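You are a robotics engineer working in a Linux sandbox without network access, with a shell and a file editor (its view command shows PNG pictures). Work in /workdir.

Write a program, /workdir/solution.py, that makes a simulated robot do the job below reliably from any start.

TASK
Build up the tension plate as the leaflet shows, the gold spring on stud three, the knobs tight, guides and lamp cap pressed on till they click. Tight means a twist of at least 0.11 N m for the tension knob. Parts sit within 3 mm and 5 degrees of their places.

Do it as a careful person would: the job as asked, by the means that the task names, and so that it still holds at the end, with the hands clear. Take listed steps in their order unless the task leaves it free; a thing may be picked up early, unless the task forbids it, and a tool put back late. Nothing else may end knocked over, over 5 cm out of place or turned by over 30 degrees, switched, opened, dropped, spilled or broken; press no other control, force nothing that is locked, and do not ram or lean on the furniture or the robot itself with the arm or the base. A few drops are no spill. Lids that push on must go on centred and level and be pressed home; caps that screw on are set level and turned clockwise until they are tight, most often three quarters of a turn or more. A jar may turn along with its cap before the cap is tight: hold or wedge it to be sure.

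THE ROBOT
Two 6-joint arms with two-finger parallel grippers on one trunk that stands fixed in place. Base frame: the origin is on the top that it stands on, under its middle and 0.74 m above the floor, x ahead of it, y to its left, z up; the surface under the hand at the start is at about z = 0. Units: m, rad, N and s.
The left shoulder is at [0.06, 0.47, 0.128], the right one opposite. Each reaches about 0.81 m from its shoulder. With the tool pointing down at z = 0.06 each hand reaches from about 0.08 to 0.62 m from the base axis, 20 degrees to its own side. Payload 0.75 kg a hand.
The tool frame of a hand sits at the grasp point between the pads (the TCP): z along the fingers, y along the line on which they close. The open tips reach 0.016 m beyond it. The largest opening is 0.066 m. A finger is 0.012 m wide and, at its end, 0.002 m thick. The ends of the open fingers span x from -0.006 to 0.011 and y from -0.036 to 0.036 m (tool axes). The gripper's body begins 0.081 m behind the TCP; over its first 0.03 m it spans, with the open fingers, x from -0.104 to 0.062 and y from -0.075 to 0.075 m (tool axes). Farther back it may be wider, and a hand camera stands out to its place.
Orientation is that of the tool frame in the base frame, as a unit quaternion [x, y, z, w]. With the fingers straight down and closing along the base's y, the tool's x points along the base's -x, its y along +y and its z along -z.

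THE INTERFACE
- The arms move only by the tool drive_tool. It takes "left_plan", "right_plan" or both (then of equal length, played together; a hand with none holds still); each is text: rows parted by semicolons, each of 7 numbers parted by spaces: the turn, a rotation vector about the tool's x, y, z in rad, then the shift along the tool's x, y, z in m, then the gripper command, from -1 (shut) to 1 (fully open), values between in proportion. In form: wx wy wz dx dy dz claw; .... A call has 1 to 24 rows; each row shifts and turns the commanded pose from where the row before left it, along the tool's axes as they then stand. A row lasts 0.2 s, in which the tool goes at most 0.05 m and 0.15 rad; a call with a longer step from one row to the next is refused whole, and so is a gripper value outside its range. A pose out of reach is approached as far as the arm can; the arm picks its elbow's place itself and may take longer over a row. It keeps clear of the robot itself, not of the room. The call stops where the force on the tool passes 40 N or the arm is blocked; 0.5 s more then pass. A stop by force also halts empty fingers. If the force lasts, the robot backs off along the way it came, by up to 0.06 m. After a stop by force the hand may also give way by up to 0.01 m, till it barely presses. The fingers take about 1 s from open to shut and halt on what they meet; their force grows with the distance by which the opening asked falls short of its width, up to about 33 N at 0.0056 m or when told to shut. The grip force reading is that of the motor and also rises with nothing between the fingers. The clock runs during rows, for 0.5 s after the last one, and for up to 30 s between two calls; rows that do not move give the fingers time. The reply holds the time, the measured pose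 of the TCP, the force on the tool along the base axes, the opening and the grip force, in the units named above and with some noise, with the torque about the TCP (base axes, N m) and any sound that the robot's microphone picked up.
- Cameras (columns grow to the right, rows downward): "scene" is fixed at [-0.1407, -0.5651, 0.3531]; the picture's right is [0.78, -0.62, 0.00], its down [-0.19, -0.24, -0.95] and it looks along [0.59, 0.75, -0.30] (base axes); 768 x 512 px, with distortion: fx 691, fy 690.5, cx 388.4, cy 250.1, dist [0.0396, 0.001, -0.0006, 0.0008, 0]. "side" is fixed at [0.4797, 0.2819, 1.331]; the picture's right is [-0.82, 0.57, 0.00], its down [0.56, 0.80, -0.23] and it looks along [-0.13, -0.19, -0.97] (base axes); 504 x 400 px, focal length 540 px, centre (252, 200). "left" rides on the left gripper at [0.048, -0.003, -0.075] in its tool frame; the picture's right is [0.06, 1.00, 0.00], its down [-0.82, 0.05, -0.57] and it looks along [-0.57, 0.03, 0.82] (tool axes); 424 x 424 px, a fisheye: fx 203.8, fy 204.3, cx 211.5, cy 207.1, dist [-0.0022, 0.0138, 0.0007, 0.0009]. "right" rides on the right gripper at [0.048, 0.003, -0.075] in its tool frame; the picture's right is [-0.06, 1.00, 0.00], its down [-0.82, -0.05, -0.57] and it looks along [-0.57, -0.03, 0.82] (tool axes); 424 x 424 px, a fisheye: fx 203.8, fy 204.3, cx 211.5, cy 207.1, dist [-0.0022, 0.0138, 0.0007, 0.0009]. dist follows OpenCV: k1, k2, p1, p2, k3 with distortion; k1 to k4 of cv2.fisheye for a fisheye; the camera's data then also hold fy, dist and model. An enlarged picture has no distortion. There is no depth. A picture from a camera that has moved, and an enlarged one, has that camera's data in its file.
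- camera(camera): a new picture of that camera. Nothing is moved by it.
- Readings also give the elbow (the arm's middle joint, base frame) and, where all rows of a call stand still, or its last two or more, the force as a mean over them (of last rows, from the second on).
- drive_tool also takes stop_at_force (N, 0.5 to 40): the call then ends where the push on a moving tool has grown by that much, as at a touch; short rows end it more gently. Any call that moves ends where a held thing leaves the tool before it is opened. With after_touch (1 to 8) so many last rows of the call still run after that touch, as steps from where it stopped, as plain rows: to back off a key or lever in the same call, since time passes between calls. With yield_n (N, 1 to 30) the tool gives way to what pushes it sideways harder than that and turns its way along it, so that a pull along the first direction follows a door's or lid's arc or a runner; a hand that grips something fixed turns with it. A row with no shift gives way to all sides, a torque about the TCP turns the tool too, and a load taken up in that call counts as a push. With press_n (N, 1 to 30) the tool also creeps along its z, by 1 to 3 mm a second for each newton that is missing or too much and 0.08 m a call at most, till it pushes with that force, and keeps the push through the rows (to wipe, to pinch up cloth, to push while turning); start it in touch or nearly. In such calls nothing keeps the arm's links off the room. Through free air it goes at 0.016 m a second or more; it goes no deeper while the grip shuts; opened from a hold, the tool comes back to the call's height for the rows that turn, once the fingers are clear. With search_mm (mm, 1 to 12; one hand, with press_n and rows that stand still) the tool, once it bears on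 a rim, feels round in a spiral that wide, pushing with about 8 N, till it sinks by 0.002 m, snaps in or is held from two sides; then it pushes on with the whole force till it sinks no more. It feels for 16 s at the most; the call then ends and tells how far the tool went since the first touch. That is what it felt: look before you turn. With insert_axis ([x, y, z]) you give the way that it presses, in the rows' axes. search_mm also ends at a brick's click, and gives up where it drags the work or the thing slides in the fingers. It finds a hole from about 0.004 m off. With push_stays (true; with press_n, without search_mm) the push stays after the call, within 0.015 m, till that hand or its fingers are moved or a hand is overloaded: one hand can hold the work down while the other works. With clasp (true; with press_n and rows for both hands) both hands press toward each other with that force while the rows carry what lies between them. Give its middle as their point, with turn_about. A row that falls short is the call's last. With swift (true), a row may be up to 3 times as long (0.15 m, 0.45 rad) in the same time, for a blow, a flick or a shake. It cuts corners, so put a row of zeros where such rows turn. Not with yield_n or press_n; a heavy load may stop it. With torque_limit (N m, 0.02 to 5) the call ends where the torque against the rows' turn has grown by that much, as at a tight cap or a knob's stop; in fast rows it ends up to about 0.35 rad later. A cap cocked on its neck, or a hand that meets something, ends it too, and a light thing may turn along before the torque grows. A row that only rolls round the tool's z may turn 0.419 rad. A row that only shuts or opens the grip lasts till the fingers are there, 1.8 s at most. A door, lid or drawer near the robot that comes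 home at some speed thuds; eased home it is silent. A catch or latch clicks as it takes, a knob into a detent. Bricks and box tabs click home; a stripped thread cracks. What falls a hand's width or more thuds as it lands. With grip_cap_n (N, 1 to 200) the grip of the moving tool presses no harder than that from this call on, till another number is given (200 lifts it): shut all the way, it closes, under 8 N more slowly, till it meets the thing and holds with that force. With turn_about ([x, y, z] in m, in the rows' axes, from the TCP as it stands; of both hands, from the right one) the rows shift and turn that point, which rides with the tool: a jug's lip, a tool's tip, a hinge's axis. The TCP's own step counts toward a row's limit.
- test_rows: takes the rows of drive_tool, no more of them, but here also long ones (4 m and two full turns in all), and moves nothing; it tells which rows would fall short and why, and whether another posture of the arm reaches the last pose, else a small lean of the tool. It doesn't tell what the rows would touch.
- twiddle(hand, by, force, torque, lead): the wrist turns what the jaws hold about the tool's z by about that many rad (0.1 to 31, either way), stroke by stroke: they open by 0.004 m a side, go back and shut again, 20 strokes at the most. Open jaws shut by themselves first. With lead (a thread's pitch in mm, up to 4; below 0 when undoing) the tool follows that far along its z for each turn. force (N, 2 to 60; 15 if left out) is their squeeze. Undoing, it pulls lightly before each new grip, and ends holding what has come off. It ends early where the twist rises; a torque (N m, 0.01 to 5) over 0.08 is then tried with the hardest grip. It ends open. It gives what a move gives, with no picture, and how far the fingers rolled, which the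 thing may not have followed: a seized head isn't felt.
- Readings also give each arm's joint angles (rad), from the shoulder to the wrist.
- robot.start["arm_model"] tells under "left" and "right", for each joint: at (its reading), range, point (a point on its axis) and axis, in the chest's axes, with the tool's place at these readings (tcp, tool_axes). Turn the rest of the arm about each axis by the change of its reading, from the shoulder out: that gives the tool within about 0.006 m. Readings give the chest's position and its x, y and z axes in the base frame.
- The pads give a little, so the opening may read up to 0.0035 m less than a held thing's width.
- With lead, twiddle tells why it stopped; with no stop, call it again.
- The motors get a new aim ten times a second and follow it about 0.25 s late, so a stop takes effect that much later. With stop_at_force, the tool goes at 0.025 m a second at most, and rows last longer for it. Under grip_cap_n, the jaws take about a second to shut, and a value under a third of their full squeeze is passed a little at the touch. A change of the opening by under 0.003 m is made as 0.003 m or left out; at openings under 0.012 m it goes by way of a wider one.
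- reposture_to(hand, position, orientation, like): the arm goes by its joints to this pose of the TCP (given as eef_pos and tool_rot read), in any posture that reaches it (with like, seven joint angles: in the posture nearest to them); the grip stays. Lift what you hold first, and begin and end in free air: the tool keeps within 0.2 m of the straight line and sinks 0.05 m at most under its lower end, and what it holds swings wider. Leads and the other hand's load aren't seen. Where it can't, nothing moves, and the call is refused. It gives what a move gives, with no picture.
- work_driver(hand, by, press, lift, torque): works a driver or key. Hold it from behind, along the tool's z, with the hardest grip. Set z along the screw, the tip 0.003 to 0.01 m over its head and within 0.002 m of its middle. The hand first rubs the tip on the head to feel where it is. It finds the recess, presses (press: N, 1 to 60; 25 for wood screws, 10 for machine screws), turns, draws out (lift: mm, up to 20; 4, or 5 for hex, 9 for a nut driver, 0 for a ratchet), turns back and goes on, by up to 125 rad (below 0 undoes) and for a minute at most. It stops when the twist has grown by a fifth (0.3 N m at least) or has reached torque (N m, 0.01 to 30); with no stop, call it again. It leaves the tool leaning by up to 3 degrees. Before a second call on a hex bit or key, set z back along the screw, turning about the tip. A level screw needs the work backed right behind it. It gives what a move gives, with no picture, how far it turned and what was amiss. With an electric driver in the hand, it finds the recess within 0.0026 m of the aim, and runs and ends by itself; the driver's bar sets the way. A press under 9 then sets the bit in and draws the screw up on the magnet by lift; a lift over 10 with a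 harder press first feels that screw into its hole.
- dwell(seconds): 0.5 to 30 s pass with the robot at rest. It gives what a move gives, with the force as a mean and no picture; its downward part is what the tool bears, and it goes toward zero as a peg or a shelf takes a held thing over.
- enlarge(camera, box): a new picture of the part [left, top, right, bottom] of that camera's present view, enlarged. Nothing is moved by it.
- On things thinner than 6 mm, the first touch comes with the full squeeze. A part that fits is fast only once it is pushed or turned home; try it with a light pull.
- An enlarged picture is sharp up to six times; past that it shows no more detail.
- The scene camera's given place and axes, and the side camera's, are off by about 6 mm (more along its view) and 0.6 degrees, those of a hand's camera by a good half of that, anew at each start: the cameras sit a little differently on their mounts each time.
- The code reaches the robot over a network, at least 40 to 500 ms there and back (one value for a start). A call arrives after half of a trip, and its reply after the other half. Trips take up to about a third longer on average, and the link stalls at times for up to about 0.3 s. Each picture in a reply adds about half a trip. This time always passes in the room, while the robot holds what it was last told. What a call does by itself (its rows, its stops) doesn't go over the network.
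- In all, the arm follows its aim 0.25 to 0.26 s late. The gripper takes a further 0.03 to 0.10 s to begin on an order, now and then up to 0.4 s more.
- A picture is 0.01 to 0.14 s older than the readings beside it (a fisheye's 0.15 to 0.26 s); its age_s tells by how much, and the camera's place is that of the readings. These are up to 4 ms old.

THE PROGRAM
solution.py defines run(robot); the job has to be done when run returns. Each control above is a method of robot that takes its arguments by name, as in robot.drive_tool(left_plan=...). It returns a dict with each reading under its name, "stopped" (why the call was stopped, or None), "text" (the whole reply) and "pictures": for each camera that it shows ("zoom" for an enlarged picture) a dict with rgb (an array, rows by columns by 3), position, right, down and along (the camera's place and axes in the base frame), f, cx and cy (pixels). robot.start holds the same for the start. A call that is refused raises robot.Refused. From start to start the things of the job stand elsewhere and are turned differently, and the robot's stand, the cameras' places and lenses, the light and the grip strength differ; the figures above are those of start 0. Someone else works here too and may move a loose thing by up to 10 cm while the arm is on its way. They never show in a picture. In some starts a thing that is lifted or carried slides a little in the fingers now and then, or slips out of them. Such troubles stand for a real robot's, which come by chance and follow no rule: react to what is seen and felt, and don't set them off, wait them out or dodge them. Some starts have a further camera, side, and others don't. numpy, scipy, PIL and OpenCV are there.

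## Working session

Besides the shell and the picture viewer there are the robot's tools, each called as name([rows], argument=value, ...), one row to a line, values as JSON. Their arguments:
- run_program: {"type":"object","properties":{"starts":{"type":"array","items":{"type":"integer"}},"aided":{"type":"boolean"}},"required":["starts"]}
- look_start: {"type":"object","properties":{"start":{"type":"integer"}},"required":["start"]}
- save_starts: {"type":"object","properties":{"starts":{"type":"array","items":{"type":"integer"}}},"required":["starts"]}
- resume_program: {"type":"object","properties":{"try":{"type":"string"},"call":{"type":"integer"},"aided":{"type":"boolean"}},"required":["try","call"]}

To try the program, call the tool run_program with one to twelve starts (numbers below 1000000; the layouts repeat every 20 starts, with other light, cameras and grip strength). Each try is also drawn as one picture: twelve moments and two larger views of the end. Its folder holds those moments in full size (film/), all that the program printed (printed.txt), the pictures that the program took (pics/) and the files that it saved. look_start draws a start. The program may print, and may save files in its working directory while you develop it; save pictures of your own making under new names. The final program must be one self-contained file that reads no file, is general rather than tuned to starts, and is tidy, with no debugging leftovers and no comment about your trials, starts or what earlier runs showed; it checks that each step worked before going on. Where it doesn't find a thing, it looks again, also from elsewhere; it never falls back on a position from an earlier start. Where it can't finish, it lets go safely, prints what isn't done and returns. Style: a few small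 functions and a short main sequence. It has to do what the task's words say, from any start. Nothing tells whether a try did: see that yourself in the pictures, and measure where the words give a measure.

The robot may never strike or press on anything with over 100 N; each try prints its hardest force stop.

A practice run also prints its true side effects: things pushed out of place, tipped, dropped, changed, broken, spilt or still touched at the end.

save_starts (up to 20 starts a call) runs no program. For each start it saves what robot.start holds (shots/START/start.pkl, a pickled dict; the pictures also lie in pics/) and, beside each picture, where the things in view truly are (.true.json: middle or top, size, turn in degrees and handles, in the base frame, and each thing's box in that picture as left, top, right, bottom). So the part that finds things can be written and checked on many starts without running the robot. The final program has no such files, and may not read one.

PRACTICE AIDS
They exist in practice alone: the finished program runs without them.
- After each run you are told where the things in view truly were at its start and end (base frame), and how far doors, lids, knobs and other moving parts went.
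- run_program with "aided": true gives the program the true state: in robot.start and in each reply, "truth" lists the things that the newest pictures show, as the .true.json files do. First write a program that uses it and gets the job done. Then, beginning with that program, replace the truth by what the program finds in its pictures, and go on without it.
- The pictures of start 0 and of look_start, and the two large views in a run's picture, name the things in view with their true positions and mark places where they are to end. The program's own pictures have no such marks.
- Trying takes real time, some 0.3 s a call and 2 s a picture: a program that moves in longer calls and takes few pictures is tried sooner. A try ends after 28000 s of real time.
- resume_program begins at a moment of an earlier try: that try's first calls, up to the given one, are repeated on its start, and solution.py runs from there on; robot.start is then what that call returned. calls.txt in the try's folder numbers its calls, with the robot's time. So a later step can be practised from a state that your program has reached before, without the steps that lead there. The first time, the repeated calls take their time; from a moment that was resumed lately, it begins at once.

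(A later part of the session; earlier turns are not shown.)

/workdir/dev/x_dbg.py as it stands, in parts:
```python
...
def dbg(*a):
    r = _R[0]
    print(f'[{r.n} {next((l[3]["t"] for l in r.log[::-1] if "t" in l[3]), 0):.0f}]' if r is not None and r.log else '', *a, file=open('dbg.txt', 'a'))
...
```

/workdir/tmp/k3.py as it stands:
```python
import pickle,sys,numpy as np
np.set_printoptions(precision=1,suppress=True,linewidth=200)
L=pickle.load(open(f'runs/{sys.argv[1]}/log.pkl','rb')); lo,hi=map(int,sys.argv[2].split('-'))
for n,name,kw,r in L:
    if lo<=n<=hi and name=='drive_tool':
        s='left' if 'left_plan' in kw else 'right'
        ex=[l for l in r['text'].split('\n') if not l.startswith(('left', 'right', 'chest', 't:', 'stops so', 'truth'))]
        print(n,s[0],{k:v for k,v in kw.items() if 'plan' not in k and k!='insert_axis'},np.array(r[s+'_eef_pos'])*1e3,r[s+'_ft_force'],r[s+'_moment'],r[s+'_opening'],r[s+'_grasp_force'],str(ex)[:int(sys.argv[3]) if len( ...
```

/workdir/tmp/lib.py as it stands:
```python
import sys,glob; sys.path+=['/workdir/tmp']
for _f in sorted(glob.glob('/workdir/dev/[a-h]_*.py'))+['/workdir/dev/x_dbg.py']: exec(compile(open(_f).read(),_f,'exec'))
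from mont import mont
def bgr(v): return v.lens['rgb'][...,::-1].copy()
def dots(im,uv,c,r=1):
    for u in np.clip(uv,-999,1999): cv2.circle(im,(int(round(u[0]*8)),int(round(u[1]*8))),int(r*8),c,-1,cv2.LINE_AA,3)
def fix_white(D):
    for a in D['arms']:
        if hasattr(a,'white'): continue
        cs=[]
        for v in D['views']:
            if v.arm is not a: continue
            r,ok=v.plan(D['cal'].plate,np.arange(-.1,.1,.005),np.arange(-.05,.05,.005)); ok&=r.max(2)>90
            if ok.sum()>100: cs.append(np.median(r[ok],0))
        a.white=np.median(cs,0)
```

View /workdir/runs/034_start307/film.png

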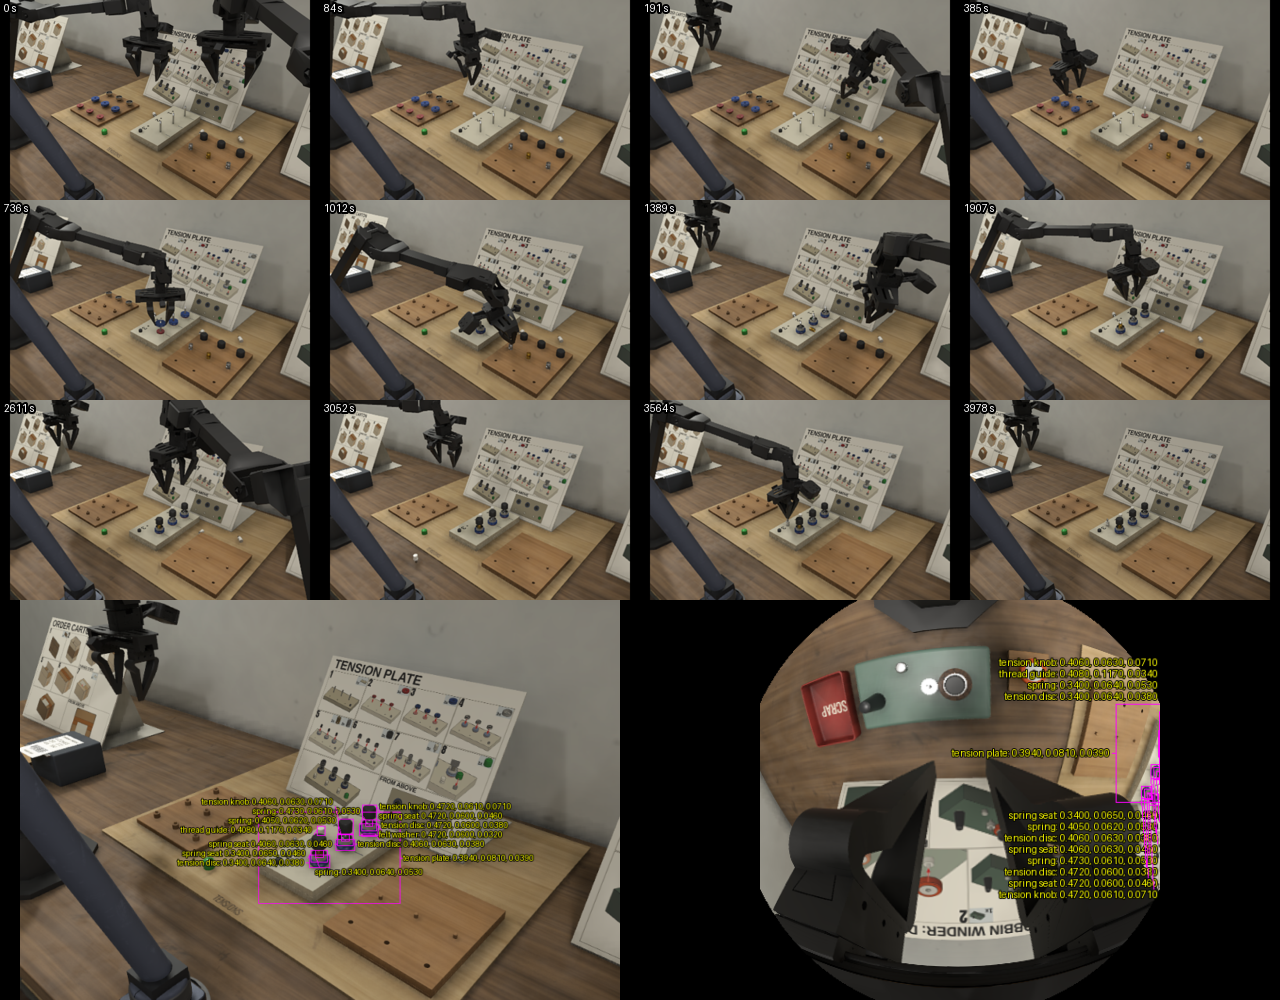

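```bash
cd /workdir && cat tmp/s3.py; python3 tmp/s3.py 034_start307:1412-1690; python3 tmp/k3.py 034_start307 1594-1621 | cut -c1-220
```

```text
# usage: s3.py dir:lo-hi[:tags] ...   draws saved views
exec(open('tmp/lib.py').read())
ims=[]; W=int(os.environ.get('W',320))
def draw(view,kind,poses,n):
    im=bgr(view)
    for P,c in zip(poses,((0,255,0),)):
        T=inv(view.eye)@P
        pts,_=kind.edges(inv(T)[:3,3]); dots(im,project(view.lens,carry(T,pts[::2])),c,.9)
    im=cv2.resize(im,(W,W),interpolation=cv2.INTER_AREA); cv2.putText(im,str(n),(5,16),0,.5,(0,255,255),1); ims.append(im)
for a in sys.argv[1:]:
    a=a.split(':'); S=load(glob.glob(f'runs/{a[0]}/seen.pkl' if '_' in a[0] else f'runs/*_start{a[0]}/seen.pkl')[-1]); lo,hi=map(int,a[1].split('-'))
    for n,tag,d in S:
        if not lo<=n<=hi or (len(a)>2 and tag not in a[2]): continue
        name=f'{a[0]} {n} {tag}'
        if tag in('offer','inspect','measure'):
            for v in d[0]: draw(v,d[1],d[3:],name)
        if tag=='unseen':
            for v in d[0]: draw(v,d[1],[],name)
        if tag in('grasp','load'): draw(d[0],d[1],d[3:],name)
c=min(1280//W,len(ims))
cv2.imwrite('tmp/o.png',np.vstack([np.hstack([i for i in (ims+[ims[0]*0]*8)[k:k+c]]) for k in range(0,len(ims),c)]))
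1596 l {'stop_at_force': 8} [342.5 131.6  67.4] [0.8, -1.9, 0.4] [0.01, -0.02, 0.02] 0.0115 32.8 []
1597 l {'stop_at_force': 8} [342.7 131.3  67. ] [1.0, 0.5, 0.4] [0.04, 0.02, -0.03] 0.0115 33.2 []
1598 l {'stop_at_force': 8} [341.7 130.6  64.6] [-0.3, 0.1, 0.7] [0.02, 0.03, 0.0] 0.0115 32.9 []
1599 l {'stop_at_force': 8} [340.6 130.8  61.6] [0.2, -0.1, 0.5] [0.01, 0.0, -0.03] 0.0115 33.6 []
1600 l {'press_n': 4} [340.5 130.5  51.2] [0.1, 2.3, 8.0] [-0.03, -0.01, 0.0] 0.0115 32.5 []
1601 l {} [337.6 133.7  55.9] [0.1, -0.4, 0.1] [-0.03, 0.01, 0.01] 0.0115 33.2 []
1602 l {} [341.6 128.3  63.7] [-1.0, 1.3, -0.5] [-0.02, 0.01, -0.02] 0.0115 32.7 []
1603 l {} [342.5 127.4  65.3] [-1.3, 1.5, -0.2] [0.0, 0.0, 0.01] 0.0115 33.4 []
1604 l {} [342.7 127.2  65.4] [-1.1, 2.0, 0.1] [-0.01, -0.01, 0.02] 0.0115 32.5 []
1605 l {} [344.6 128.   65.6] [-1.4, 0.9, -0.6] [0.0, 0.05, 0.04] 0.0115 33.2 []
1606 l {} [347.  126.4  64.5] [-0.4, -0.9, 1.5] [0.0, -0.01, 0.04] 0.0115 33.0 []
1607 l {} [345.3 128.6  58.8] [0.3, -1.5, 0.6] [0.06, 0.05, 0.01] 0.0115 33.2 []
1608 l {'stop_at_force': 8} [345.  129.5  57. ] [0.1, -0.8, 0.9] [0.01, 0.02, 0.05] 0.0115 33.0 []
1609 l {'stop_at_force': 8} [344.8 129.7  55.4] [-0.3, -1.0, -0.3] [0.03, 0.01, 0.01] 0.0115 33.2 []
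1610 l {'stop_at_force': 8} [345.  129.6  50.9] [0.5, -0.6, 3.9] [0.01, 0.06, 0.0] 0.0115 33.9 []
1611 l {'stop_at_force': 8} [345.1 129.6  50.9] [-0.4, -0.8, 7.2] [0.04, -0.01, 0.04] 0.0115 32.8 []
1612 l {} [345.  129.7  50.8] [-1.0, 0.9, 10.1] [0.03, -0.03, -0.02] 0.0115 32.8 []
1613 l {} [345.1 129.8  50.9] [0.2, 0.8, 12.7] [-0.07, -0.14, 0.03] 0.0115 33.2 []
1614 l {} [345.1 129.8  50.9] [-0.2, 0.2, 18.3] [-0.2, -0.01, 0.02] 0.0115 32.9 []
1615 l {} [345.1 129.9  50.9] [0.9, -2.1, 24.1] [-0.12, -0.07, -0.02] 0.0115 32.7 []
1616 l {} [345.1 130.   50.8] [-0.3, 1.8, 30.8] [-0.06, 0.0, 0.0] 0.0115 33.4 []
1617 l {} [345.2 129.9  50.6] [-0.9, -2.0, 28.1] [-0.16, -0.06, 0.05] 0.0115 32.2 []
1618 l {} [345.2 130.2  46.7] [1.2, 0.1, 29.0] [-0.17, -0.05, 0.04] 0.0115 33.0 []
1619 l {} [345.1 129.7  45.6] [0.0, -0.3, 4.1] [-0.01, 0.01, 0.0] 0.0115 32.8 ['stopped in row 5 (left hand): the force on the tool passed its limit at 47 N (the readings are fro
1620 l {} [345.2 129.7  45.8] [0.0, -1.0, -0.1] [0.02, 0.03, 0.01] 0.0115 33.0 []
1621 l {'grip_cap_n': 200} [344.9 130.1  46.1] [-0.8, 0.6, 0.2] [-0.02, 0.01, -0.03] 0.0274 0.1 []
```

View /workdir/tmp/o.png

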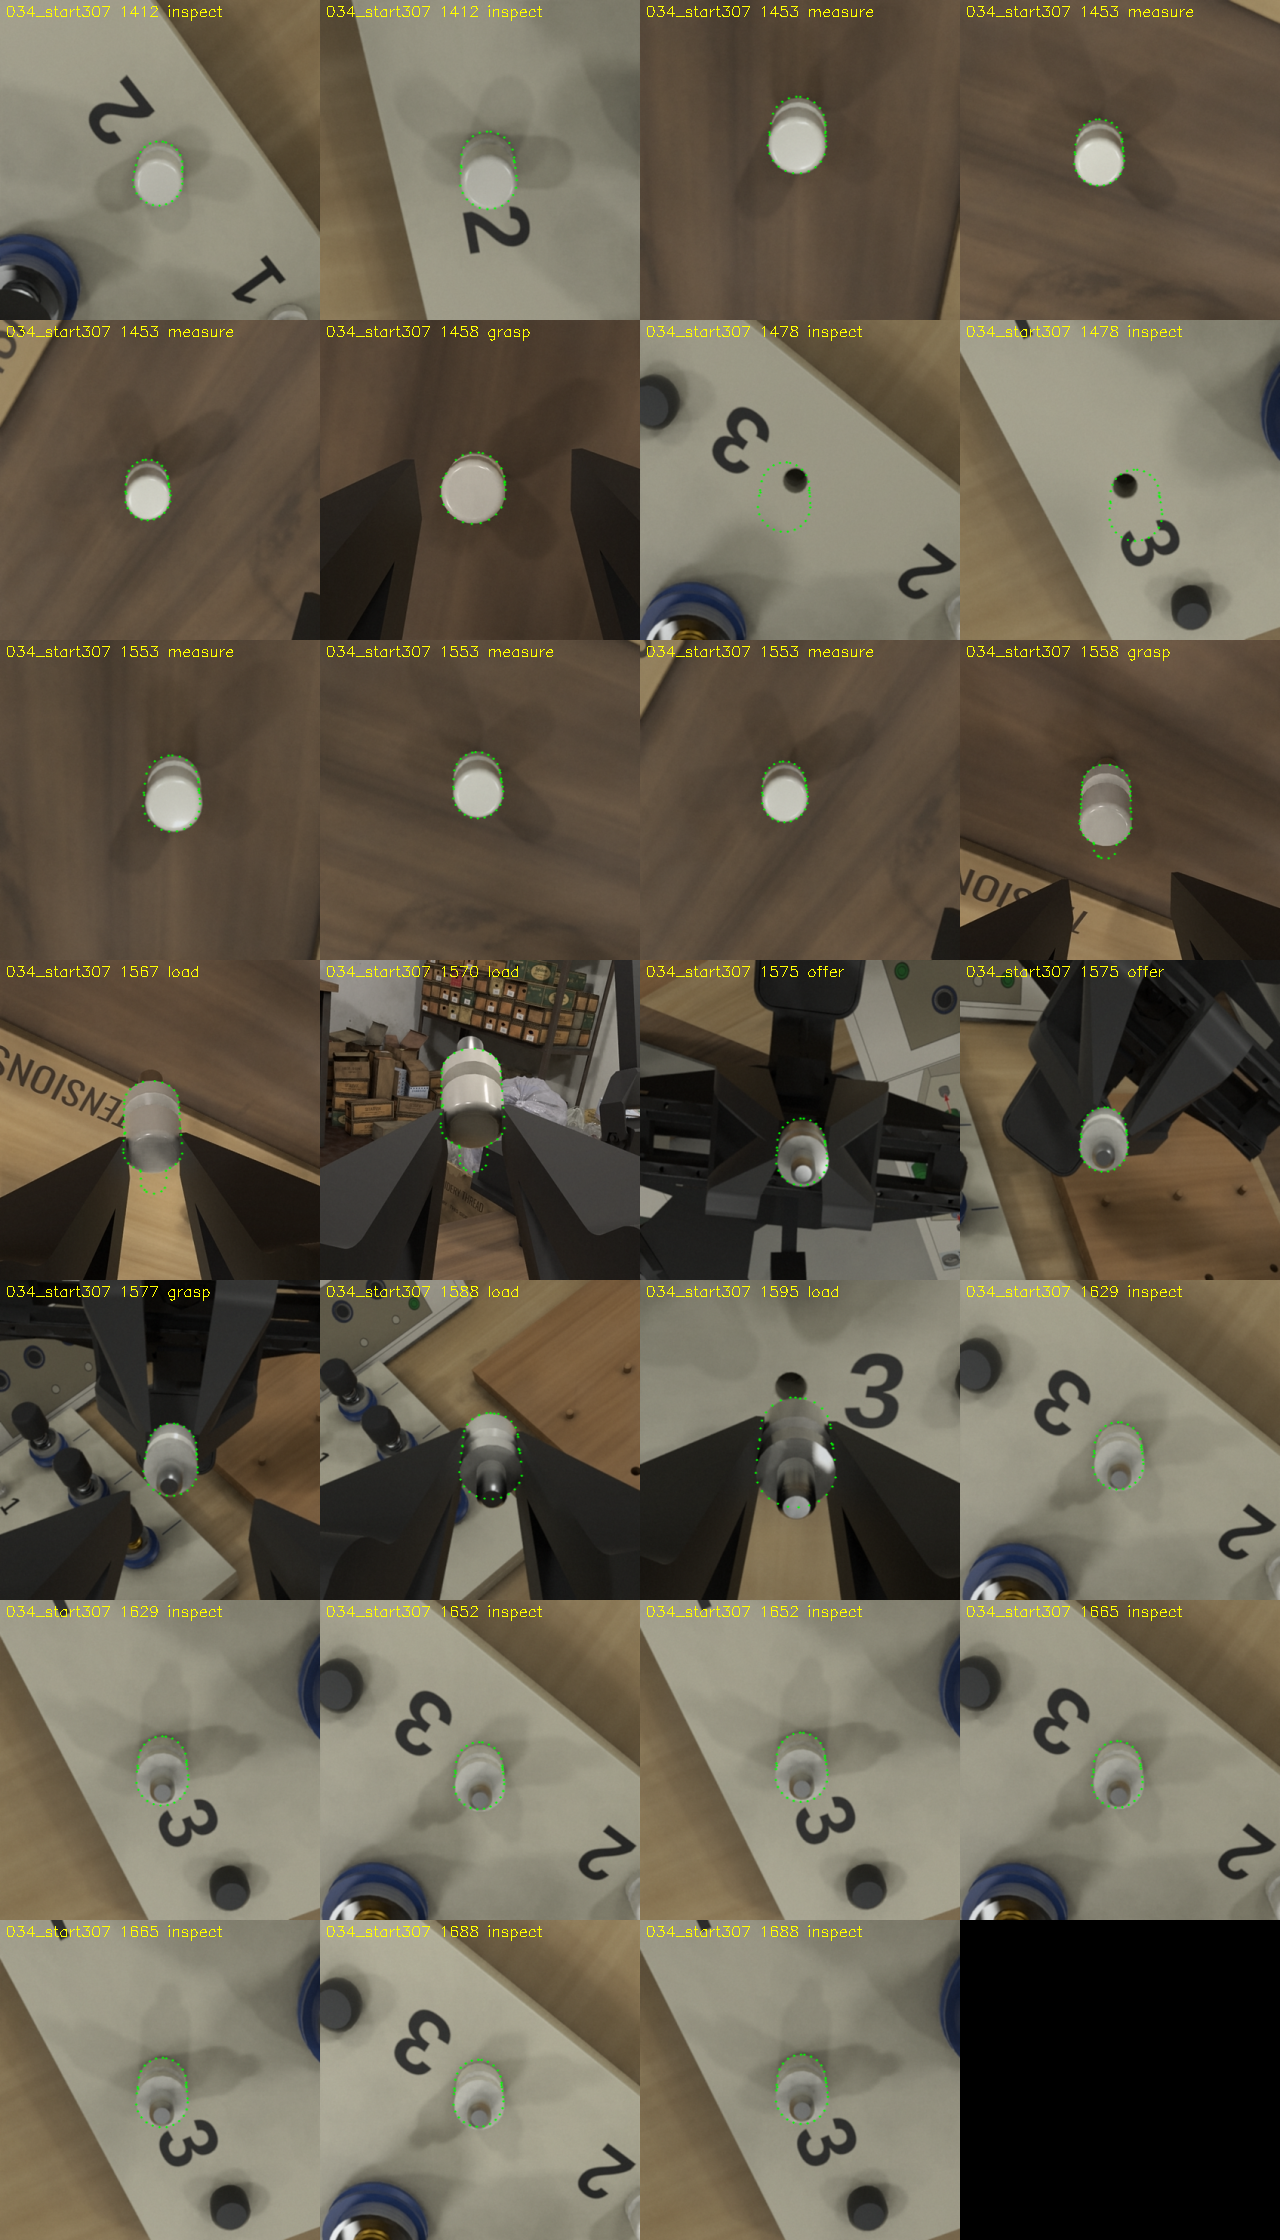

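```bash
cd /workdir && awk '/next silver spring on stud 1/{f=1} /next gold/{f=0} f' runs/034_start301/dbg.txt | cut -c1-170 | grep -v 'plate \[' | grep -v 'tone\|fits\| at \[' | head -120
```

```text
[477 832] DONE; next silver spring on stud 1 real 1015 cpu 43
[485 849] measured silver spring spot [355.62 -92.54  28.  ] middle [355.27 -92.24  29.34] axis [0. 0. 1.] 0.73
[485 849]  route 10.2 left 20 left 20 least 1.8
[491 870]   grasp left lean 20 stretch 0.572 moved [-0.81 -0.51  0.01] 0.84
[499 881]    load silver spring [-0.69  0.25 25.02] change [ 0.21  0.25 -0.03 -0.56 -1.14 -0.  ] 0.85 0.0115
[499 881]   insert left cost 8.0 stretch 0.499 lean 22
[504 896]    load silver spring [-1.52  0.35 24.62] change [ 0.92  0.1   0.07  0.25 -2.15  0.  ] 0.77 0.0115
[510 903]    gate [0.26 0.7  0.44] tilt [ 1.57 -1.32]
[513 906]    down [ 2.61 -2.72 -2.47] of 27.2 [-1.0, -0.1, 1.1] ["stopped in row 3 (left hand): the force on the tool changed by as much as was asked; the commanded pose 
[515 910]    down [  4.38  -6.11 -16.68] of 27.2 [0.5, -0.9, 0.0] ["stopped in row 3 (left hand): the force on the tool changed by as much as was asked; the commanded pos
[524 926]   inspect silver spring [0.98 0.63]
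[524 926] TROUBLE silver spring on stud 1 the silver spring is not in its place 
[537 956]   inspect silver spring [0.94 0.69]
[571 1014] parts 9 guide:257,-267 spring:352,-213 guide:211,16 gold:353,-152 knob:422,-215 knob:426,-92 knob:424,-155 cap:436,5 guide:518,-235
[577 1023] measured silver spring spot [ 351.52 -213.24   28.  ] middle [ 350.99 -214.2    29.8 ] axis [0. 0. 1.] 0.76
[577 1023]  route inf left -180 left -180 least 1.8
[579 1028]  relay 12 9.6 right 0 0 [0.   0.   1.   0.29 0.   0.01]
[583 1043]   grasp right lean 0 stretch 0.403 moved [ 0.64 -0.02 -0.23] 0.53
[592 1055]    load silver spring [ 5.6   0.05 23.15] change [ 1.01  0.05  0.36 -0.1  -0.29  0.  ] 0.6 0.0115
[594 1063]    touch [291.28   4.83   5.46] [0.1, -0.1, 0.0] STOP
[595 1065]    touch [291.73   5.82   5.55] [-1.1, -2.5, 0.5] STOP
[605 1087] measured silver spring spot [291.58   5.86  14.2 ] middle [290.38   4.32  14.2 ] axis [0. 0. 1.] 0.78
[605 1087]  route 2.6 left 0 left 0 least 1.8
[607 1092]   grasp left lean 0 stretch 0.528 moved [ 0.23  1.3  -0.12] 0.44
[615 1102]    load silver spring [ 2.51  0.42 23.95] change [ 0.93  0.42  0.39 -0.14  0.74 -0.  ] 0.62 0.0115
[615 1102]   insert left cost 4.3 stretch 0.566 lean 1
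[618 1105]    load silver spring [ 2.57  0.44 24.  ] change [-0.06  0.02 -0.05  0.37  0.47 -0.  ] 0.63 0.0115
[623 1111]    gate [0.51 0.3  0.75] tilt [-0.38  1.19]
[627 1116]    down [ 1.01 -0.44 -6.61] of 27.2 [-0.6, 0.7, 4.8] ["stopped in row 3 (left hand): the force on the tool changed by as much as was asked; the commanded pose 
[636 1131]   inspect silver spring [1.33 0.4 ]
[636 1131] TROUBLE silver spring on stud 1 the silver spring is not in its place 
[649 1161]   inspect silver spring [1.51 0.43]
[683 1222] parts 10 guide:211,18 guide:257,-268 gold:352,-153 knob:422,-218 knob:424,-155 knob:426,-96 cap:435,5 guide:517,-236 spring:481,100 spring:512,148
[690 1237] measured silver spring spot [480.6  100.19  36.  ] middle [485.58  98.97  36.26] axis [-0.32  0.95  0.  ] 0.46
[690 1237]  route inf left -180 right -180 least 11.9
[694 1253]  relay 12 19.7 left 0 90 [-0.5   0.87  0.    0.29  0.    0.01]
[697 1264]   grasp left lean 15 stretch 0.56 moved [-0.17 -0.01  0.01] 0.51
[706 1276]    load silver spring [ 2.13  0.25 14.98] change [ 0.04  0.25 -0.35 -0.27 -0.92 -0.  ] 0.52 0.0114
[708 1283]    touch [291.14  -1.38  12.78] [-1.8, 1.6, -0.1] STOP
[709 1284]    touch [290.    -0.92  11.62] [-0.5, 0.6, 0.0] STOP
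[717 1295] measured silver spring spot [285.68   6.58  11.58] middle [285.57   7.62  13.61] axis [-0.46  0.89  0.  ] 0.56
[717 1295]  route 1.8 right -90 left 10 least 1.8
[722 1314]   grasp right lean 0 stretch 0.535 moved [-0.75 -1.35 -0.39] 0.01
[722 1314] TROUBLE silver spring on stud 1 the silver spring is no longer where it was 
[735 1343]   inspect silver spring [6.86 6.46]
[735 1343] DONE; next silver spring on stud 2 real 1510 cpu 63
[742 1355] measured silver spring spot [511.61 148.21  28.  ] middle [516.72 145.48  45.38] axis [0.99 0.14 0.  ] 0.13
[776 1415] parts 10 spring:243,97 guide:257,-268 guide:211,17 seat:233,-336 knob:421,-218 gold:352,-155 knob:426,-96 knob:423,-159 cap:435,5 guide:517,-236
[783 1429] measured silver spring spot [242.81  97.01  28.  ] middle [243.08  96.22  14.58] axis [-0.3   0.95  0.  ] 0.56
[783 1429]  route 3.5 right 110 left 0 least 0.0
[788 1449]   grasp right lean 20 stretch 0.538 moved [ 0.97  0.58 -0.07] 0.29
[795 1458]    load silver spring [-0.95 -0.2  12.17] change [-0.05 -0.2  -0.03  0.53 -0.35  0.  ] 0.27 0.0107
[798 1467]    load silver spring [-0.94 -0.09 12.21] change [-0.04  0.11  0.02 -0.04 -0.12  0.  ] 0.4 0.0107
[803 1476]    offered [-1.3   0.66  2.38 -1.03 -0.19 -0.  ] 0.51
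[805 1482]   grasp left lean 25 stretch 0.501 moved [-1.28 -1.49  0.33] 0.53
[814 1496] TROUBLE silver spring on stud 2 the right arm was stopped in row 4 (right hand): the force on the tool passed its limit at 46 N (the readings are from after th
[816 1499] TROUBLE silver spring on stud 2 the right arm was stopped in row 4 (right hand): the force on the tool passed its limit at 48 N (the readings are from after th
[818 1503] TROUBLE silver spring on stud 2 the right arm was stopped in row 4 (right hand): the force on the tool passed its limit at 50 N (the readings are from after th
[820 1507] TROUBLE silver spring on stud 2 the right arm was stopped in row 4 (right hand): the force on the tool passed its limit at 48 N (the readings are from after th
[833 1552]    touch [297.47   3.78  -1.41] [-0.9, 0.9, -0.2] STOP
[834 1554]    touch [297.38   3.98  -1.11] [-2.3, 1.5, -0.2] STOP
[843 1568]   inspect silver spring [0.98 0.53]
[877 1627] parts 9 guide:256,-267 guide:211,17 spring:226,-4 gold:352,-154 knob:421,-217 knob:425,-94 knob:423,-158 cap:436,5 guide:517,-235
[883 1638] measured silver spring spot [225.99  -3.76  28.  ] middle [230.2    1.62   8.81] axis [-0.7   0.72  0.  ] 0.63
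[883 1638]  route 1.1 right -90 left 0 least 1.1
[887 1652]   grasp right lean 0 stretch 0.508 moved [-2.1  -0.24  0.51] 0.57
[896 1663]    load silver spring [ 3.88 -0.07 11.84] change [-0.29 -0.07  0.53 -0.18  0.02 -0.  ] 0.52 0.0109
[899 1670]    load silver spring [ 3.62 -0.12 11.68] change [-0.16 -0.05  0.26 -0.21 -0.09 -0.  ] 0.53 0.0109
[904 1679]    offered [-3.09 -1.4   3.33 -0.39 -0.19  0.  ] 0.53
[906 1684]   grasp left lean 17 stretch 0.496 moved [-0.04 -1.76 -0.03] 0.42
[913 1693] TROUBLE silver spring on stud 2 the silver spring could not be passed to the other hand 
[929 1745]    touch [293.74  -3.39   9.96] [-0.2, -0.6, -1.0] STOP
[930 1746]    touch [293.62  -3.71   9.97] [-0.3, 0.1, -0.7] STOP
[940 1766]   inspect silver spring [0.83 0.64]
[974 1827] parts 9 guide:211,18 guide:258,-268 spring:291,5 gold:352,-153 knob:422,-218 knob:424,-155 knob:426,-95 cap:436,4 guide:517,-236
[981 1842] measured silver spring spot [290.66   5.32  28.  ] middle [289.55   3.09  14.5 ] axis [-0.42  0.91  0.  ] 0.59
[981 1842]  route 0.1 right -90 left 0 least 0.1
[986 1860]   grasp right lean 0 stretch 0.533 moved [ 0.5  -2.53 -1.01] 0.46
[995 1872]    load silver spring [ 4.63 -0.1  11.09] change [-0.19 -0.1   0.5   0.03  0.16  0.  ] 0.47 0.0108
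[998 1879]    load silver spring [ 4.37 -0.15 10.98] change [-0.11 -0.06  0.26 -0.26  0.84  0.  ] 0.42 0.0108
[1003 1888]    offered [ 0.16 -0.88  2.76  0.32 -0.42  0.  ] 0.65
[1005 1894]   grasp left lean 18 stretch 0.491 moved [-2.88 -2.32  0.2 ] 0.25
[1016 1915]    load silver spring [ 2.9   0.41 27.31] change [ 0.05  0.41  0.03  0.15  2.27 -0.  ] 0.5 0.0108
[1016 1915]   insert left cost 1.0 stretch 0.53 lean 3
[1021 1929]    load silver spring [ 3.09  0.45 27.51] change [-0.18  0.04 -0.21  0.04  0.57  0.  ] 0.71 0.0108
[1027 1936]    gate [ 0.77 -0.38  3.53] tilt [0.48 0.76]
[1034 1944]    down [  0.56   0.59 -28.38] of 27.2 [0.1, 2.1, 2.3] []
[1043 1959]   inspect silver spring [4.47 5.26]
```

```bash
cd /workdir && cat > tmp/g2.py <<'EOF'
import sys,glob,re,numpy as np,collections
D=collections.defaultdict(list)
for run in sorted(sum([glob.glob('runs/'+g) for g in sys.argv[1:]],[])):
    txt=open(run+'/dbg.txt').read().split('\n'); cur=None
    for l in txt:
        if '  load ' in l: kind=' '.join(l.split()[3:5])
        if ' insert ' in l: ln=l.split()[-1]
        if ' gate ' in l: cur=[]; n=l.split()[0]
        if cur is not None and ' down ' in l:
            v=[float(x) for x in re.findall(r'\[([^\]]*)\]',l)[1].split()]; cur.append((round(np.hypot(*v[:2]),1),round(v[2],1))); dep=float(l.split(' of ')[1].split()[0])
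        if cur and ('inspect' in l or 'TROUBLE' in l or ' insert ' in l):
            ok=not any('TROUBLE' in x for x in txt[txt.index(l):txt.index(l)+2])
            D[kind].append((run[5:],n,ln,dep,cur,ok)); cur=None
for k,v in D.items():
    if 'guide' in k or 'knob' in k: continue
    print(k,len(v),'lateral',np.percentile([c[4][-1][0] for c in v],[50,90,100]))
    for c in v:
        if -c[4][-1][1]<c[3]-3.5 or c[4][-1][0]>2 or not c[5]: print('   ',*c)
EOF
python3 tmp/g2.py '033_*' '034_*'; python3 tmp/s3.py 034_start301:500-735:load,inspect
```

```text
felt washer 72 lateral [0.6 0.8 1.2]
    033_start220 [122 0 39.4 [(np.float64(0.4), -1.5), (np.float64(0.1), -10.0)] True
    033_start221 [206 0 38.9 [(np.float64(0.5), -1.3), (np.float64(0.1), -9.6)] True
    033_start223 [122 0 38.8 [(np.float64(0.3), -9.7)] True
    033_start223 [204 1 38.9 [(np.float64(0.1), -1.5), (np.float64(1.2), -11.7)] True
    033_start225 [119 0 39.7 [(np.float64(1.1), -1.4), (np.float64(0.3), -13.8)] True
    033_start229 [123 0 39.0 [(np.float64(0.7), -14.5)] True
    033_start229 [204 0 38.4 [(np.float64(0.4), -14.4)] True
    033_start231 [120 1 38.7 [(np.float64(1.1), -2.0), (np.float64(0.7), -10.3)] True
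    033_start238 [121 0 38.9 [(np.float64(0.2), -12.2)] True
    033_start238 [160 0 39.4 [(np.float64(0.1), -2.1), (np.float64(0.5), -10.8)] True
    033_start239 [171 0 37.9 [(np.float64(0.5), -1.7), (np.float64(0.6), -9.8)] True
    034_start300 [167 0 39.0 [(np.float64(0.7), -9.8)] True
    034_start300 [205 0 39.5 [(np.float64(0.8), -9.0)] True
    034_start301 [119 0 38.2 [(np.float64(0.9), -15.2)] True
    034_start301 [206 1 38.5 [(np.float64(0.6), -11.9)] True
    034_start302 [217 16 39.4 [(np.float64(0.8), -10.0)] True
    034_start304 [126 1 38.2 [(np.float64(0.3), -1.6), (np.float64(0.5), -1.8), (np.float64(0.3), -9.8)] True
    034_start304 [168 1 38.0 [(np.float64(0.6), -1.2), (np.float64(0.8), -9.8)] True
    034_start306 [121 1 39.5 [(np.float64(0.7), -9.4)] True
    034_start307 [186 1 39.1 [(np.float64(0.3), -1.0), (np.float64(0.6), -9.7)] True
    034_start307 [228 1 38.8 [(np.float64(0.6), -9.7)] True
    034_start309 [166 1 38.4 [(np.float64(0.8), -10.2)] True
    034_start309 [206 0 38.6 [(np.float64(1.0), -1.6), (np.float64(0.6), -10.0)] True
    034_start310 [121 10 36.9 [(np.float64(1.1), -9.1)] True
    034_start313 [211 5 39.1 [(np.float64(0.6), -10.0)] True
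tension disc 72 lateral [0.5  1.09 1.4 ]
    033_start220 [259 0 37.2 [(np.float64(0.5), -3.8), (np.float64(1.3), -10.5)] True
    033_start220 [339 0 37.2 [(np.float64(1.3), -13.4)] True
    033_start221 [298 0 37.2 [(np.float64(0.5), -10.2)] True
    033_start223 [286 1 37.2 [(np.float64(0.5), -9.6)] True
    033_start225 [249 1 37.1 [(np.float64(0.8), -9.9)] True
    033_start228 [259 16 37.2 [(np.float64(0.9), -9.6)] True
    033_start232 [297 0 37.2 [(np.float64(0.4), -10.2)] True
    033_start236 [251 2 37.2 [(np.float64(1.4), -14.1)] True
    033_start238 [293 1 37.2 [(np.float64(0.8), -13.8)] True
    034_start300 [330 0 37.2 [(np.float64(0.6), -9.4)] True
    034_start301 [294 1 37.2 [(np.float64(0.8), -10.1)] True
    034_start304 [253 1 37.2 [(np.float64(0.9), -15.1)] True
    034_start306 [297 0 37.2 [(np.float64(0.3), -10.0)] True
    034_start307 [309 0 37.2 [(np.float64(0.4), -9.9)] True
    034_start307 [349 0 37.2 [(np.float64(0.7), -1.3), (np.float64(0.6), -13.0)] True
    034_start309 [252 1 37.2 [(np.float64(1.4), -14.4)] True
    034_start309 [292 0 37.2 [(np.float64(0.5), -2.5), (np.float64(0.6), -10.4)] True
    034_start310 [309 0 37.2 [(np.float64(1.2), -9.7)] True
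    034_start310 [416 0 37.2 [(np.float64(1.3), -10.1)] True
    034_start313 [293 1 37.2 [(np.float64(0.8), -9.5)] True
    034_start314 [295 0 37.2 [(np.float64(0.9), -10.1)] True
spring seat 72 lateral [0.5 0.9 1.2]
    033_start220 [461 1 29.2 [(np.float64(0.3), -9.4)] True
    033_start223 [408 0 29.2 [(np.float64(0.1), -9.6)] True
    033_start228 [390 18 28.4 [(np.float64(0.5), -8.9)] True
    033_start229 [450 0 29.2 [(np.float64(0.6), -9.6)] True
    033_start238 [463 0 28.9 [(np.float64(1.0), -13.8)] True
    033_start239 [423 1 27.4 [(np.float64(1.2), -1.8), (np.float64(0.9), -10.2)] True
    034_start304 [377 1 27.9 [(np.float64(0.3), -1.1), (np.float64(1.2), -13.1)] True
    034_start304 [417 0 28.0 [(np.float64(0.6), -1.3), (np.float64(0.4), -9.7)] True
    034_start304 [459 0 28.8 [(np.float64(1.0), -1.0), (np.float64(1.2), -8.9)] True
    034_start306 [377 0 28.5 [(np.float64(1.0), -10.0)] True
    034_start307 [393 14 29.2 [(np.float64(1.0), -12.2)] True
    034_start307 [435 0 28.4 [(np.float64(0.5), -9.7)] True
    034_start307 [476 1 28.1 [(np.float64(0.8), -13.3)] True
    034_start310 [514 1 28.2 [(np.float64(0.5), -10.3)] True
    034_start313 [419 0 28.8 [(np.float64(0.7), -10.4)] True
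    034_start314 [418 1 27.3 [(np.float64(0.6), -10.5)] True
    034_start314 [458 1 28.8 [(np.float64(0.4), -10.3)] True
silver spring 49 lateral [0.6  1.12 7.5 ]
    034_start301 [510 22 27.2 [(np.float64(3.8), -2.5), (np.float64(7.5), -16.7)] False
    034_start301 [623 1 27.2 [(np.float64(1.1), -6.6)] False
    034_start310 [644 1 27.2 [(np.float64(0.7), -9.9)] True
gold spring 25 lateral [0.6  1.18 8.4 ]
    034_start307 [613 19 27.2 [(np.float64(2.3), -2.5), (np.float64(8.4), -10.1)] False
lamp cap 23 lateral [0.8  1.28 1.6 ]
```

View /workdir/tmp/o.png

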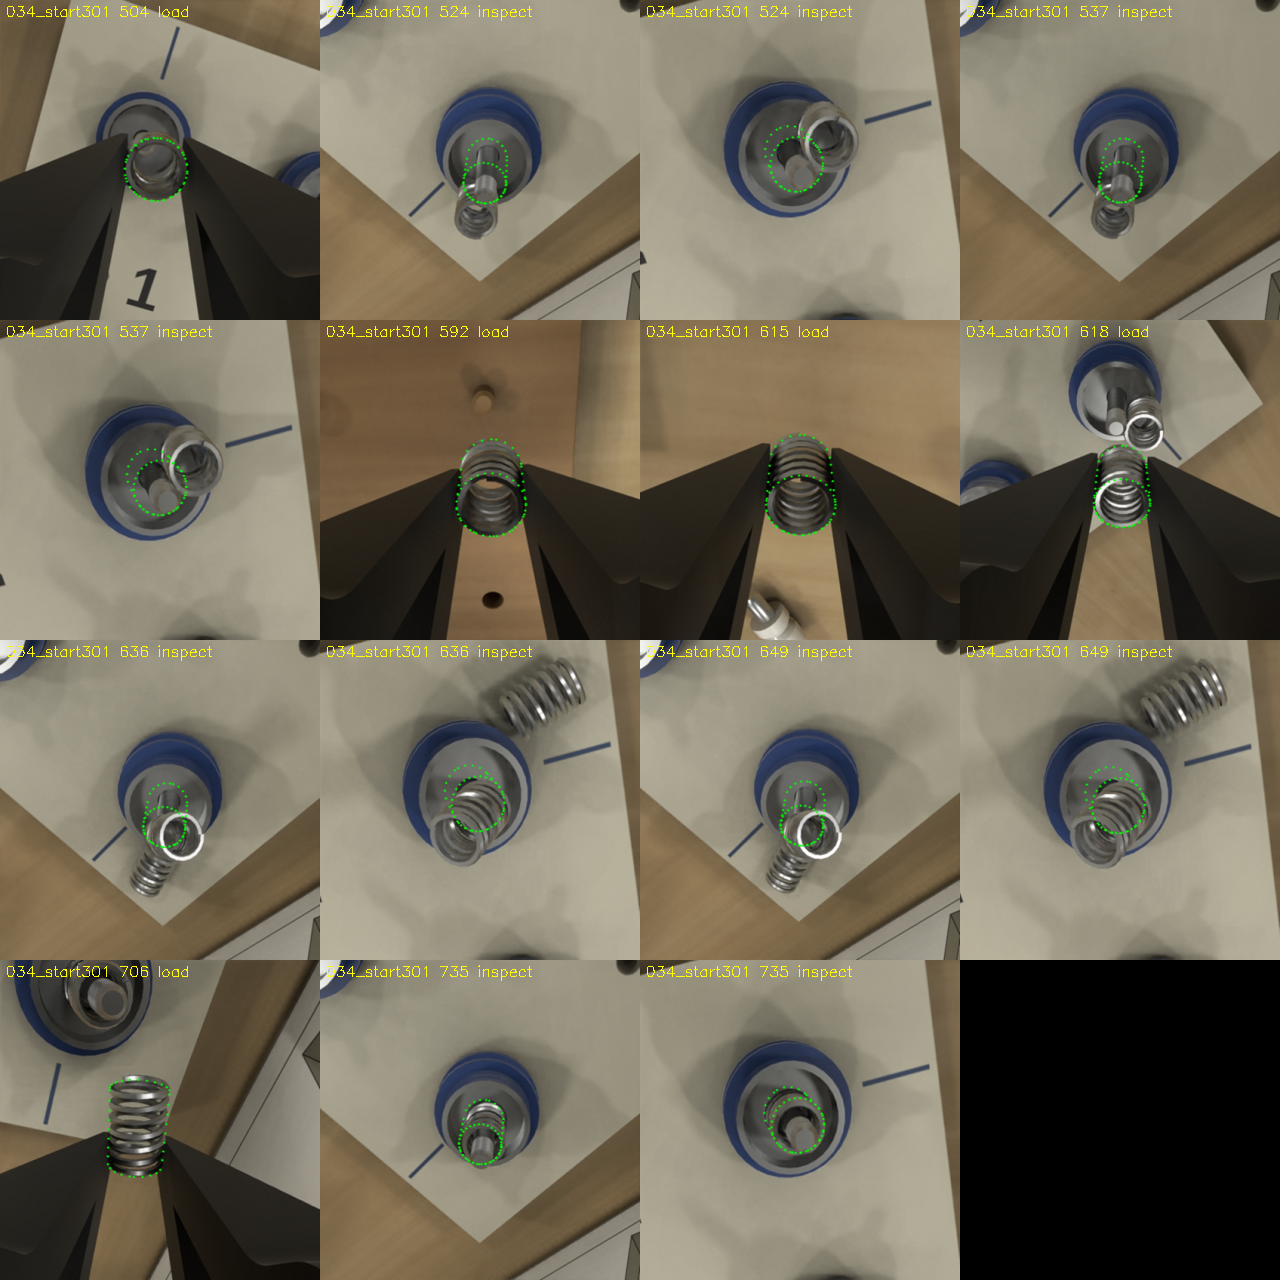

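```bash
cd /workdir && awk -F'[[ ]' '$2>=491 && $2<=524' runs/034_start301/dbg.txt | cut -c1-150; python3 tmp/k3.py 034_start301 504-516 | cut -c1-130;  awk -F'[[ ]' '$2>=585 && $2<=630' runs/034_start307/dbg.txt | cut -c1-150; python3 tmp/k3.py 034_start307 607-620 | cut -c1-130; grep -h -A6 'load .* spring' runs/03[034]_*/dbg.txt | grep 'insert' | awk '{print $NF}' | sort -n | uniq -c | tr '\n' ' '
```

```text
[491 870]   grasp left lean 20 stretch 0.572 moved [-0.81 -0.51  0.01] 0.84
[496 876]    at [ 0.31  0.52 -1.08] False
[499 881]    load silver spring [-0.69  0.25 25.02] change [ 0.21  0.25 -0.03 -0.56 -1.14 -0.  ] 0.85 0.0115
[499 881]   insert left cost 8.0 stretch 0.499 lean 22
[503 896]    plate [-0.11  0.38  0.28  1.35 -3.15  1.28] [0.23 0.19 1.   0.57] 0.68
[504 896]    load silver spring [-1.52  0.35 24.62] change [ 0.92  0.1   0.07  0.25 -2.15  0.  ] 0.77 0.0115
[510 903]    gate [0.26 0.7  0.44] tilt [ 1.57 -1.32]
[513 906]    down [ 2.61 -2.72 -2.47] of 27.2 [-1.0, -0.1, 1.1] ["stopped in row 3 (left hand): the force on the tool changed by as much as was asked;
[515 910]    down [  4.38  -6.11 -16.68] of 27.2 [0.5, -0.9, 0.0] ["stopped in row 3 (left hand): the force on the tool changed by as much as was aske
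[521 923]    plate [ 0.45 -1.13 -0.3  -0.38 -0.47  0.41] [0.51 0.   0.92 1.  ] 0.8
[524 926]    plate [-0.83  0.39 -0.12  0.81  0.04 -1.  ] [0.88 1.   1.   1.  ] 0.5
[524 926]   inspect silver spring [0.98 0.63]
[524 926] TROUBLE silver spring on stud 1 the silver spring is not in its place 
505 l {} [462.7 142.1 103.9] [0.3, 0.3, 0.6] [0.0, 0.06, -0.01] 0.0115 28.2 []
506 l {} [463.  142.  100.8] [-1.3, -0.6, 0.1] [0.02, 0.0, 0.04] 0.0115 28.0 []
507 l {} [462.9 141.8  98. ] [-1.9, 1.2, 0.0] [-0.01, 0.02, 0.02] 0.0115 27.7 []
508 l {} [462.8 142.   97. ] [-2.3, 2.3, 0.4] [0.03, 0.01, -0.02] 0.0115 28.6 []
509 l {} [463.2 141.7  95.7] [-1.8, 1.5, -0.2] [0.07, -0.01, -0.03] 0.0115 28.1 []
510 l {} [463.7 141.1  94.6] [-2.7, 2.1, 0.0] [0.03, 0.06, 0.04] 0.0115 28.0 []
511 l {'stop_at_force': 8} [464.1 139.5  92.9] [-2.5, 1.3, 0.1] [0.03, 0.07, -0.01] 0.0115 28.3 []
512 l {'stop_at_force': 8} [465.6 138.7  92.6] [-0.4, 0.0, -0.1] [0.02, 0.0, -0.04] 0.0115 28.1 []
513 l {'stop_at_force': 8} [465.9 138.   91.4] [-1.0, -0.1, 1.1] [-0.03, -0.07, -0.02] 0.0115 27.9 ["stopped in row 3 (left hand):
514 l {'press_n': 6} [467.7 135.6  79.9] [1.4, -2.1, 2.1] [0.01, 0.03, -0.02] 0.0115 29.1 []
515 l {'stop_at_force': 8} [467.4 135.   76.7] [0.5, -0.9, 0.0] [-0.01, -0.05, 0.01] 0.0115 27.7 ["stopped in row 3 (left hand): t
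516 l {'grip_cap_n': 200} [465.9 135.6  76.5] [-1.9, 0.9, -0.7] [0.01, -0.01, 0.01] 0.0275 0.0 []
[590 1177]     fits [0.82 0.35 0.75 0.33]
[590 1177] measured gold spring spot [ 341.39 -123.18   28.  ] middle [ 339.9  -120.89   26.18] axis [0. 0. 1.] 0.82
[590 1177]     tone [ 0.08  0.35 -0.17]
[590 1177]  route 8.5 right 20 right 20 least 0.0
[594 1192]   grasp right lean 20 stretch 0.417 moved [ 0.19 -0.21 -0.  ] 0.81
[599 1199]    at [ 0.3   0.38 -0.04] False
[602 1204]    load gold spring [-0.7   0.18 26.02] change [-0.35  0.18  0.01 -0.39  1.4   0.  ] 0.66 0.0115
[602 1204]   insert right cost 10.3 stretch 0.563 lean 19
[606 1218]    plate [ 0.76  0.74  0.6  -0.09 -0.15  4.93] [1.   0.84 0.28 0.97] 0.92
[607 1218]    load gold spring [-0.48  0.15 26.18] change [-0.26 -0.03 -0.07 -0.13  1.23  0.  ] 0.66 0.0115
[613 1226]    gate [ 0.01 -1.69  0.2 ] tilt [ 0.43 -0.69]
[616 1230]    down [ 1.43  1.74 -2.46] of 27.2 [-2.3, -2.6, -1.3] ["stopped in row 3 (right hand): the force on the tool changed by as much as was ask
[618 1234]    down [  4.35   7.14 -10.09] of 27.2 [-0.6, 0.6, -2.2] ["stopped in row 3 (right hand): the force on the tool changed by as much as was a
[625 1254]    plate [-0.29 -0.53 -0.08 -0.29  2.98 -3.88] [1.   0.97 0.89 0.35] 1.0
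[628 1257]    plate [-0.57 -0.05 -0.15  0.09  1.06 -1.33] [0.89 1.   0.78 0.  ] 0.65
[628 1257]   inspect gold spring [1.52 0.69]
[628 1257] TROUBLE gold spring on stud 3 the gold spring is not in its place 
608 r {} [343.7  50.7 107.3] [1.5, 1.6, 0.4] [-0.04, 0.01, -0.02] 0.0115 32.7 []
609 r {} [343.7  50.5 107.1] [0.9, 1.4, 0.0] [-0.04, -0.01, -0.05] 0.0115 33.2 []
610 r {} [343.6  50.3 106.1] [1.9, 2.6, 0.5] [-0.01, 0.03, -0.02] 0.0115 33.0 []
611 r {} [343.2  49.1 103.2] [2.0, 3.1, -0.1] [-0.04, 0.03, -0.03] 0.0115 33.2 []
612 r {} [342.9  48.9 103.2] [-0.3, -0.2, -0.3] [0.01, -0.03, -0.01] 0.0115 32.6 []
613 r {} [342.9  48.9 103.5] [-1.3, -2.0, -1.6] [0.02, -0.02, 0.01] 0.0115 33.8 []
614 r {'stop_at_force': 8} [343.6  50.3 105.7] [-2.2, -3.2, -1.2] [0.02, -0.01, 0.01] 0.0115 32.9 []
615 r {'stop_at_force': 8} [345.2  52.4 104.7] [1.2, -0.5, 0.8] [-0.05, 0.0, 0.02] 0.0115 32.7 []
616 r {'stop_at_force': 8} [344.4  51.7 100.6] [-2.3, -2.6, -1.3] [0.02, 0.01, 0.01] 0.0115 33.1 ["stopped in row 3 (right hand): 
617 r {'press_n': 6} [347.6  55.9  93.5] [2.3, 4.0, 2.5] [0.0, -0.01, -0.03] 0.0115 32.9 []
618 r {'stop_at_force': 8} [347.8  55.9  92.6] [-0.6, 0.6, -2.2] [0.1, -0.07, -0.01] 0.0115 33.2 ["stopped in row 3 (right hand): 
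619 r {'grip_cap_n': 200} [347.8  55.8  92.6] [-0.6, -0.2, -0.2] [-0.01, -0.02, 0.01] 0.0274 0.0 []
620 r {} [346.6  54.7 134.5] [-0.3, -0.4, -1.1] [0.01, -0.05, 0.02] 0.0274 0.1 []
     14 0      26 1      11 2       2 3       4 4       1 7       2 9       1 10       1 13       6 14       2 15       1 16       1 17       1 18       3 19       4 20       3 21       4 22       7 25 
```

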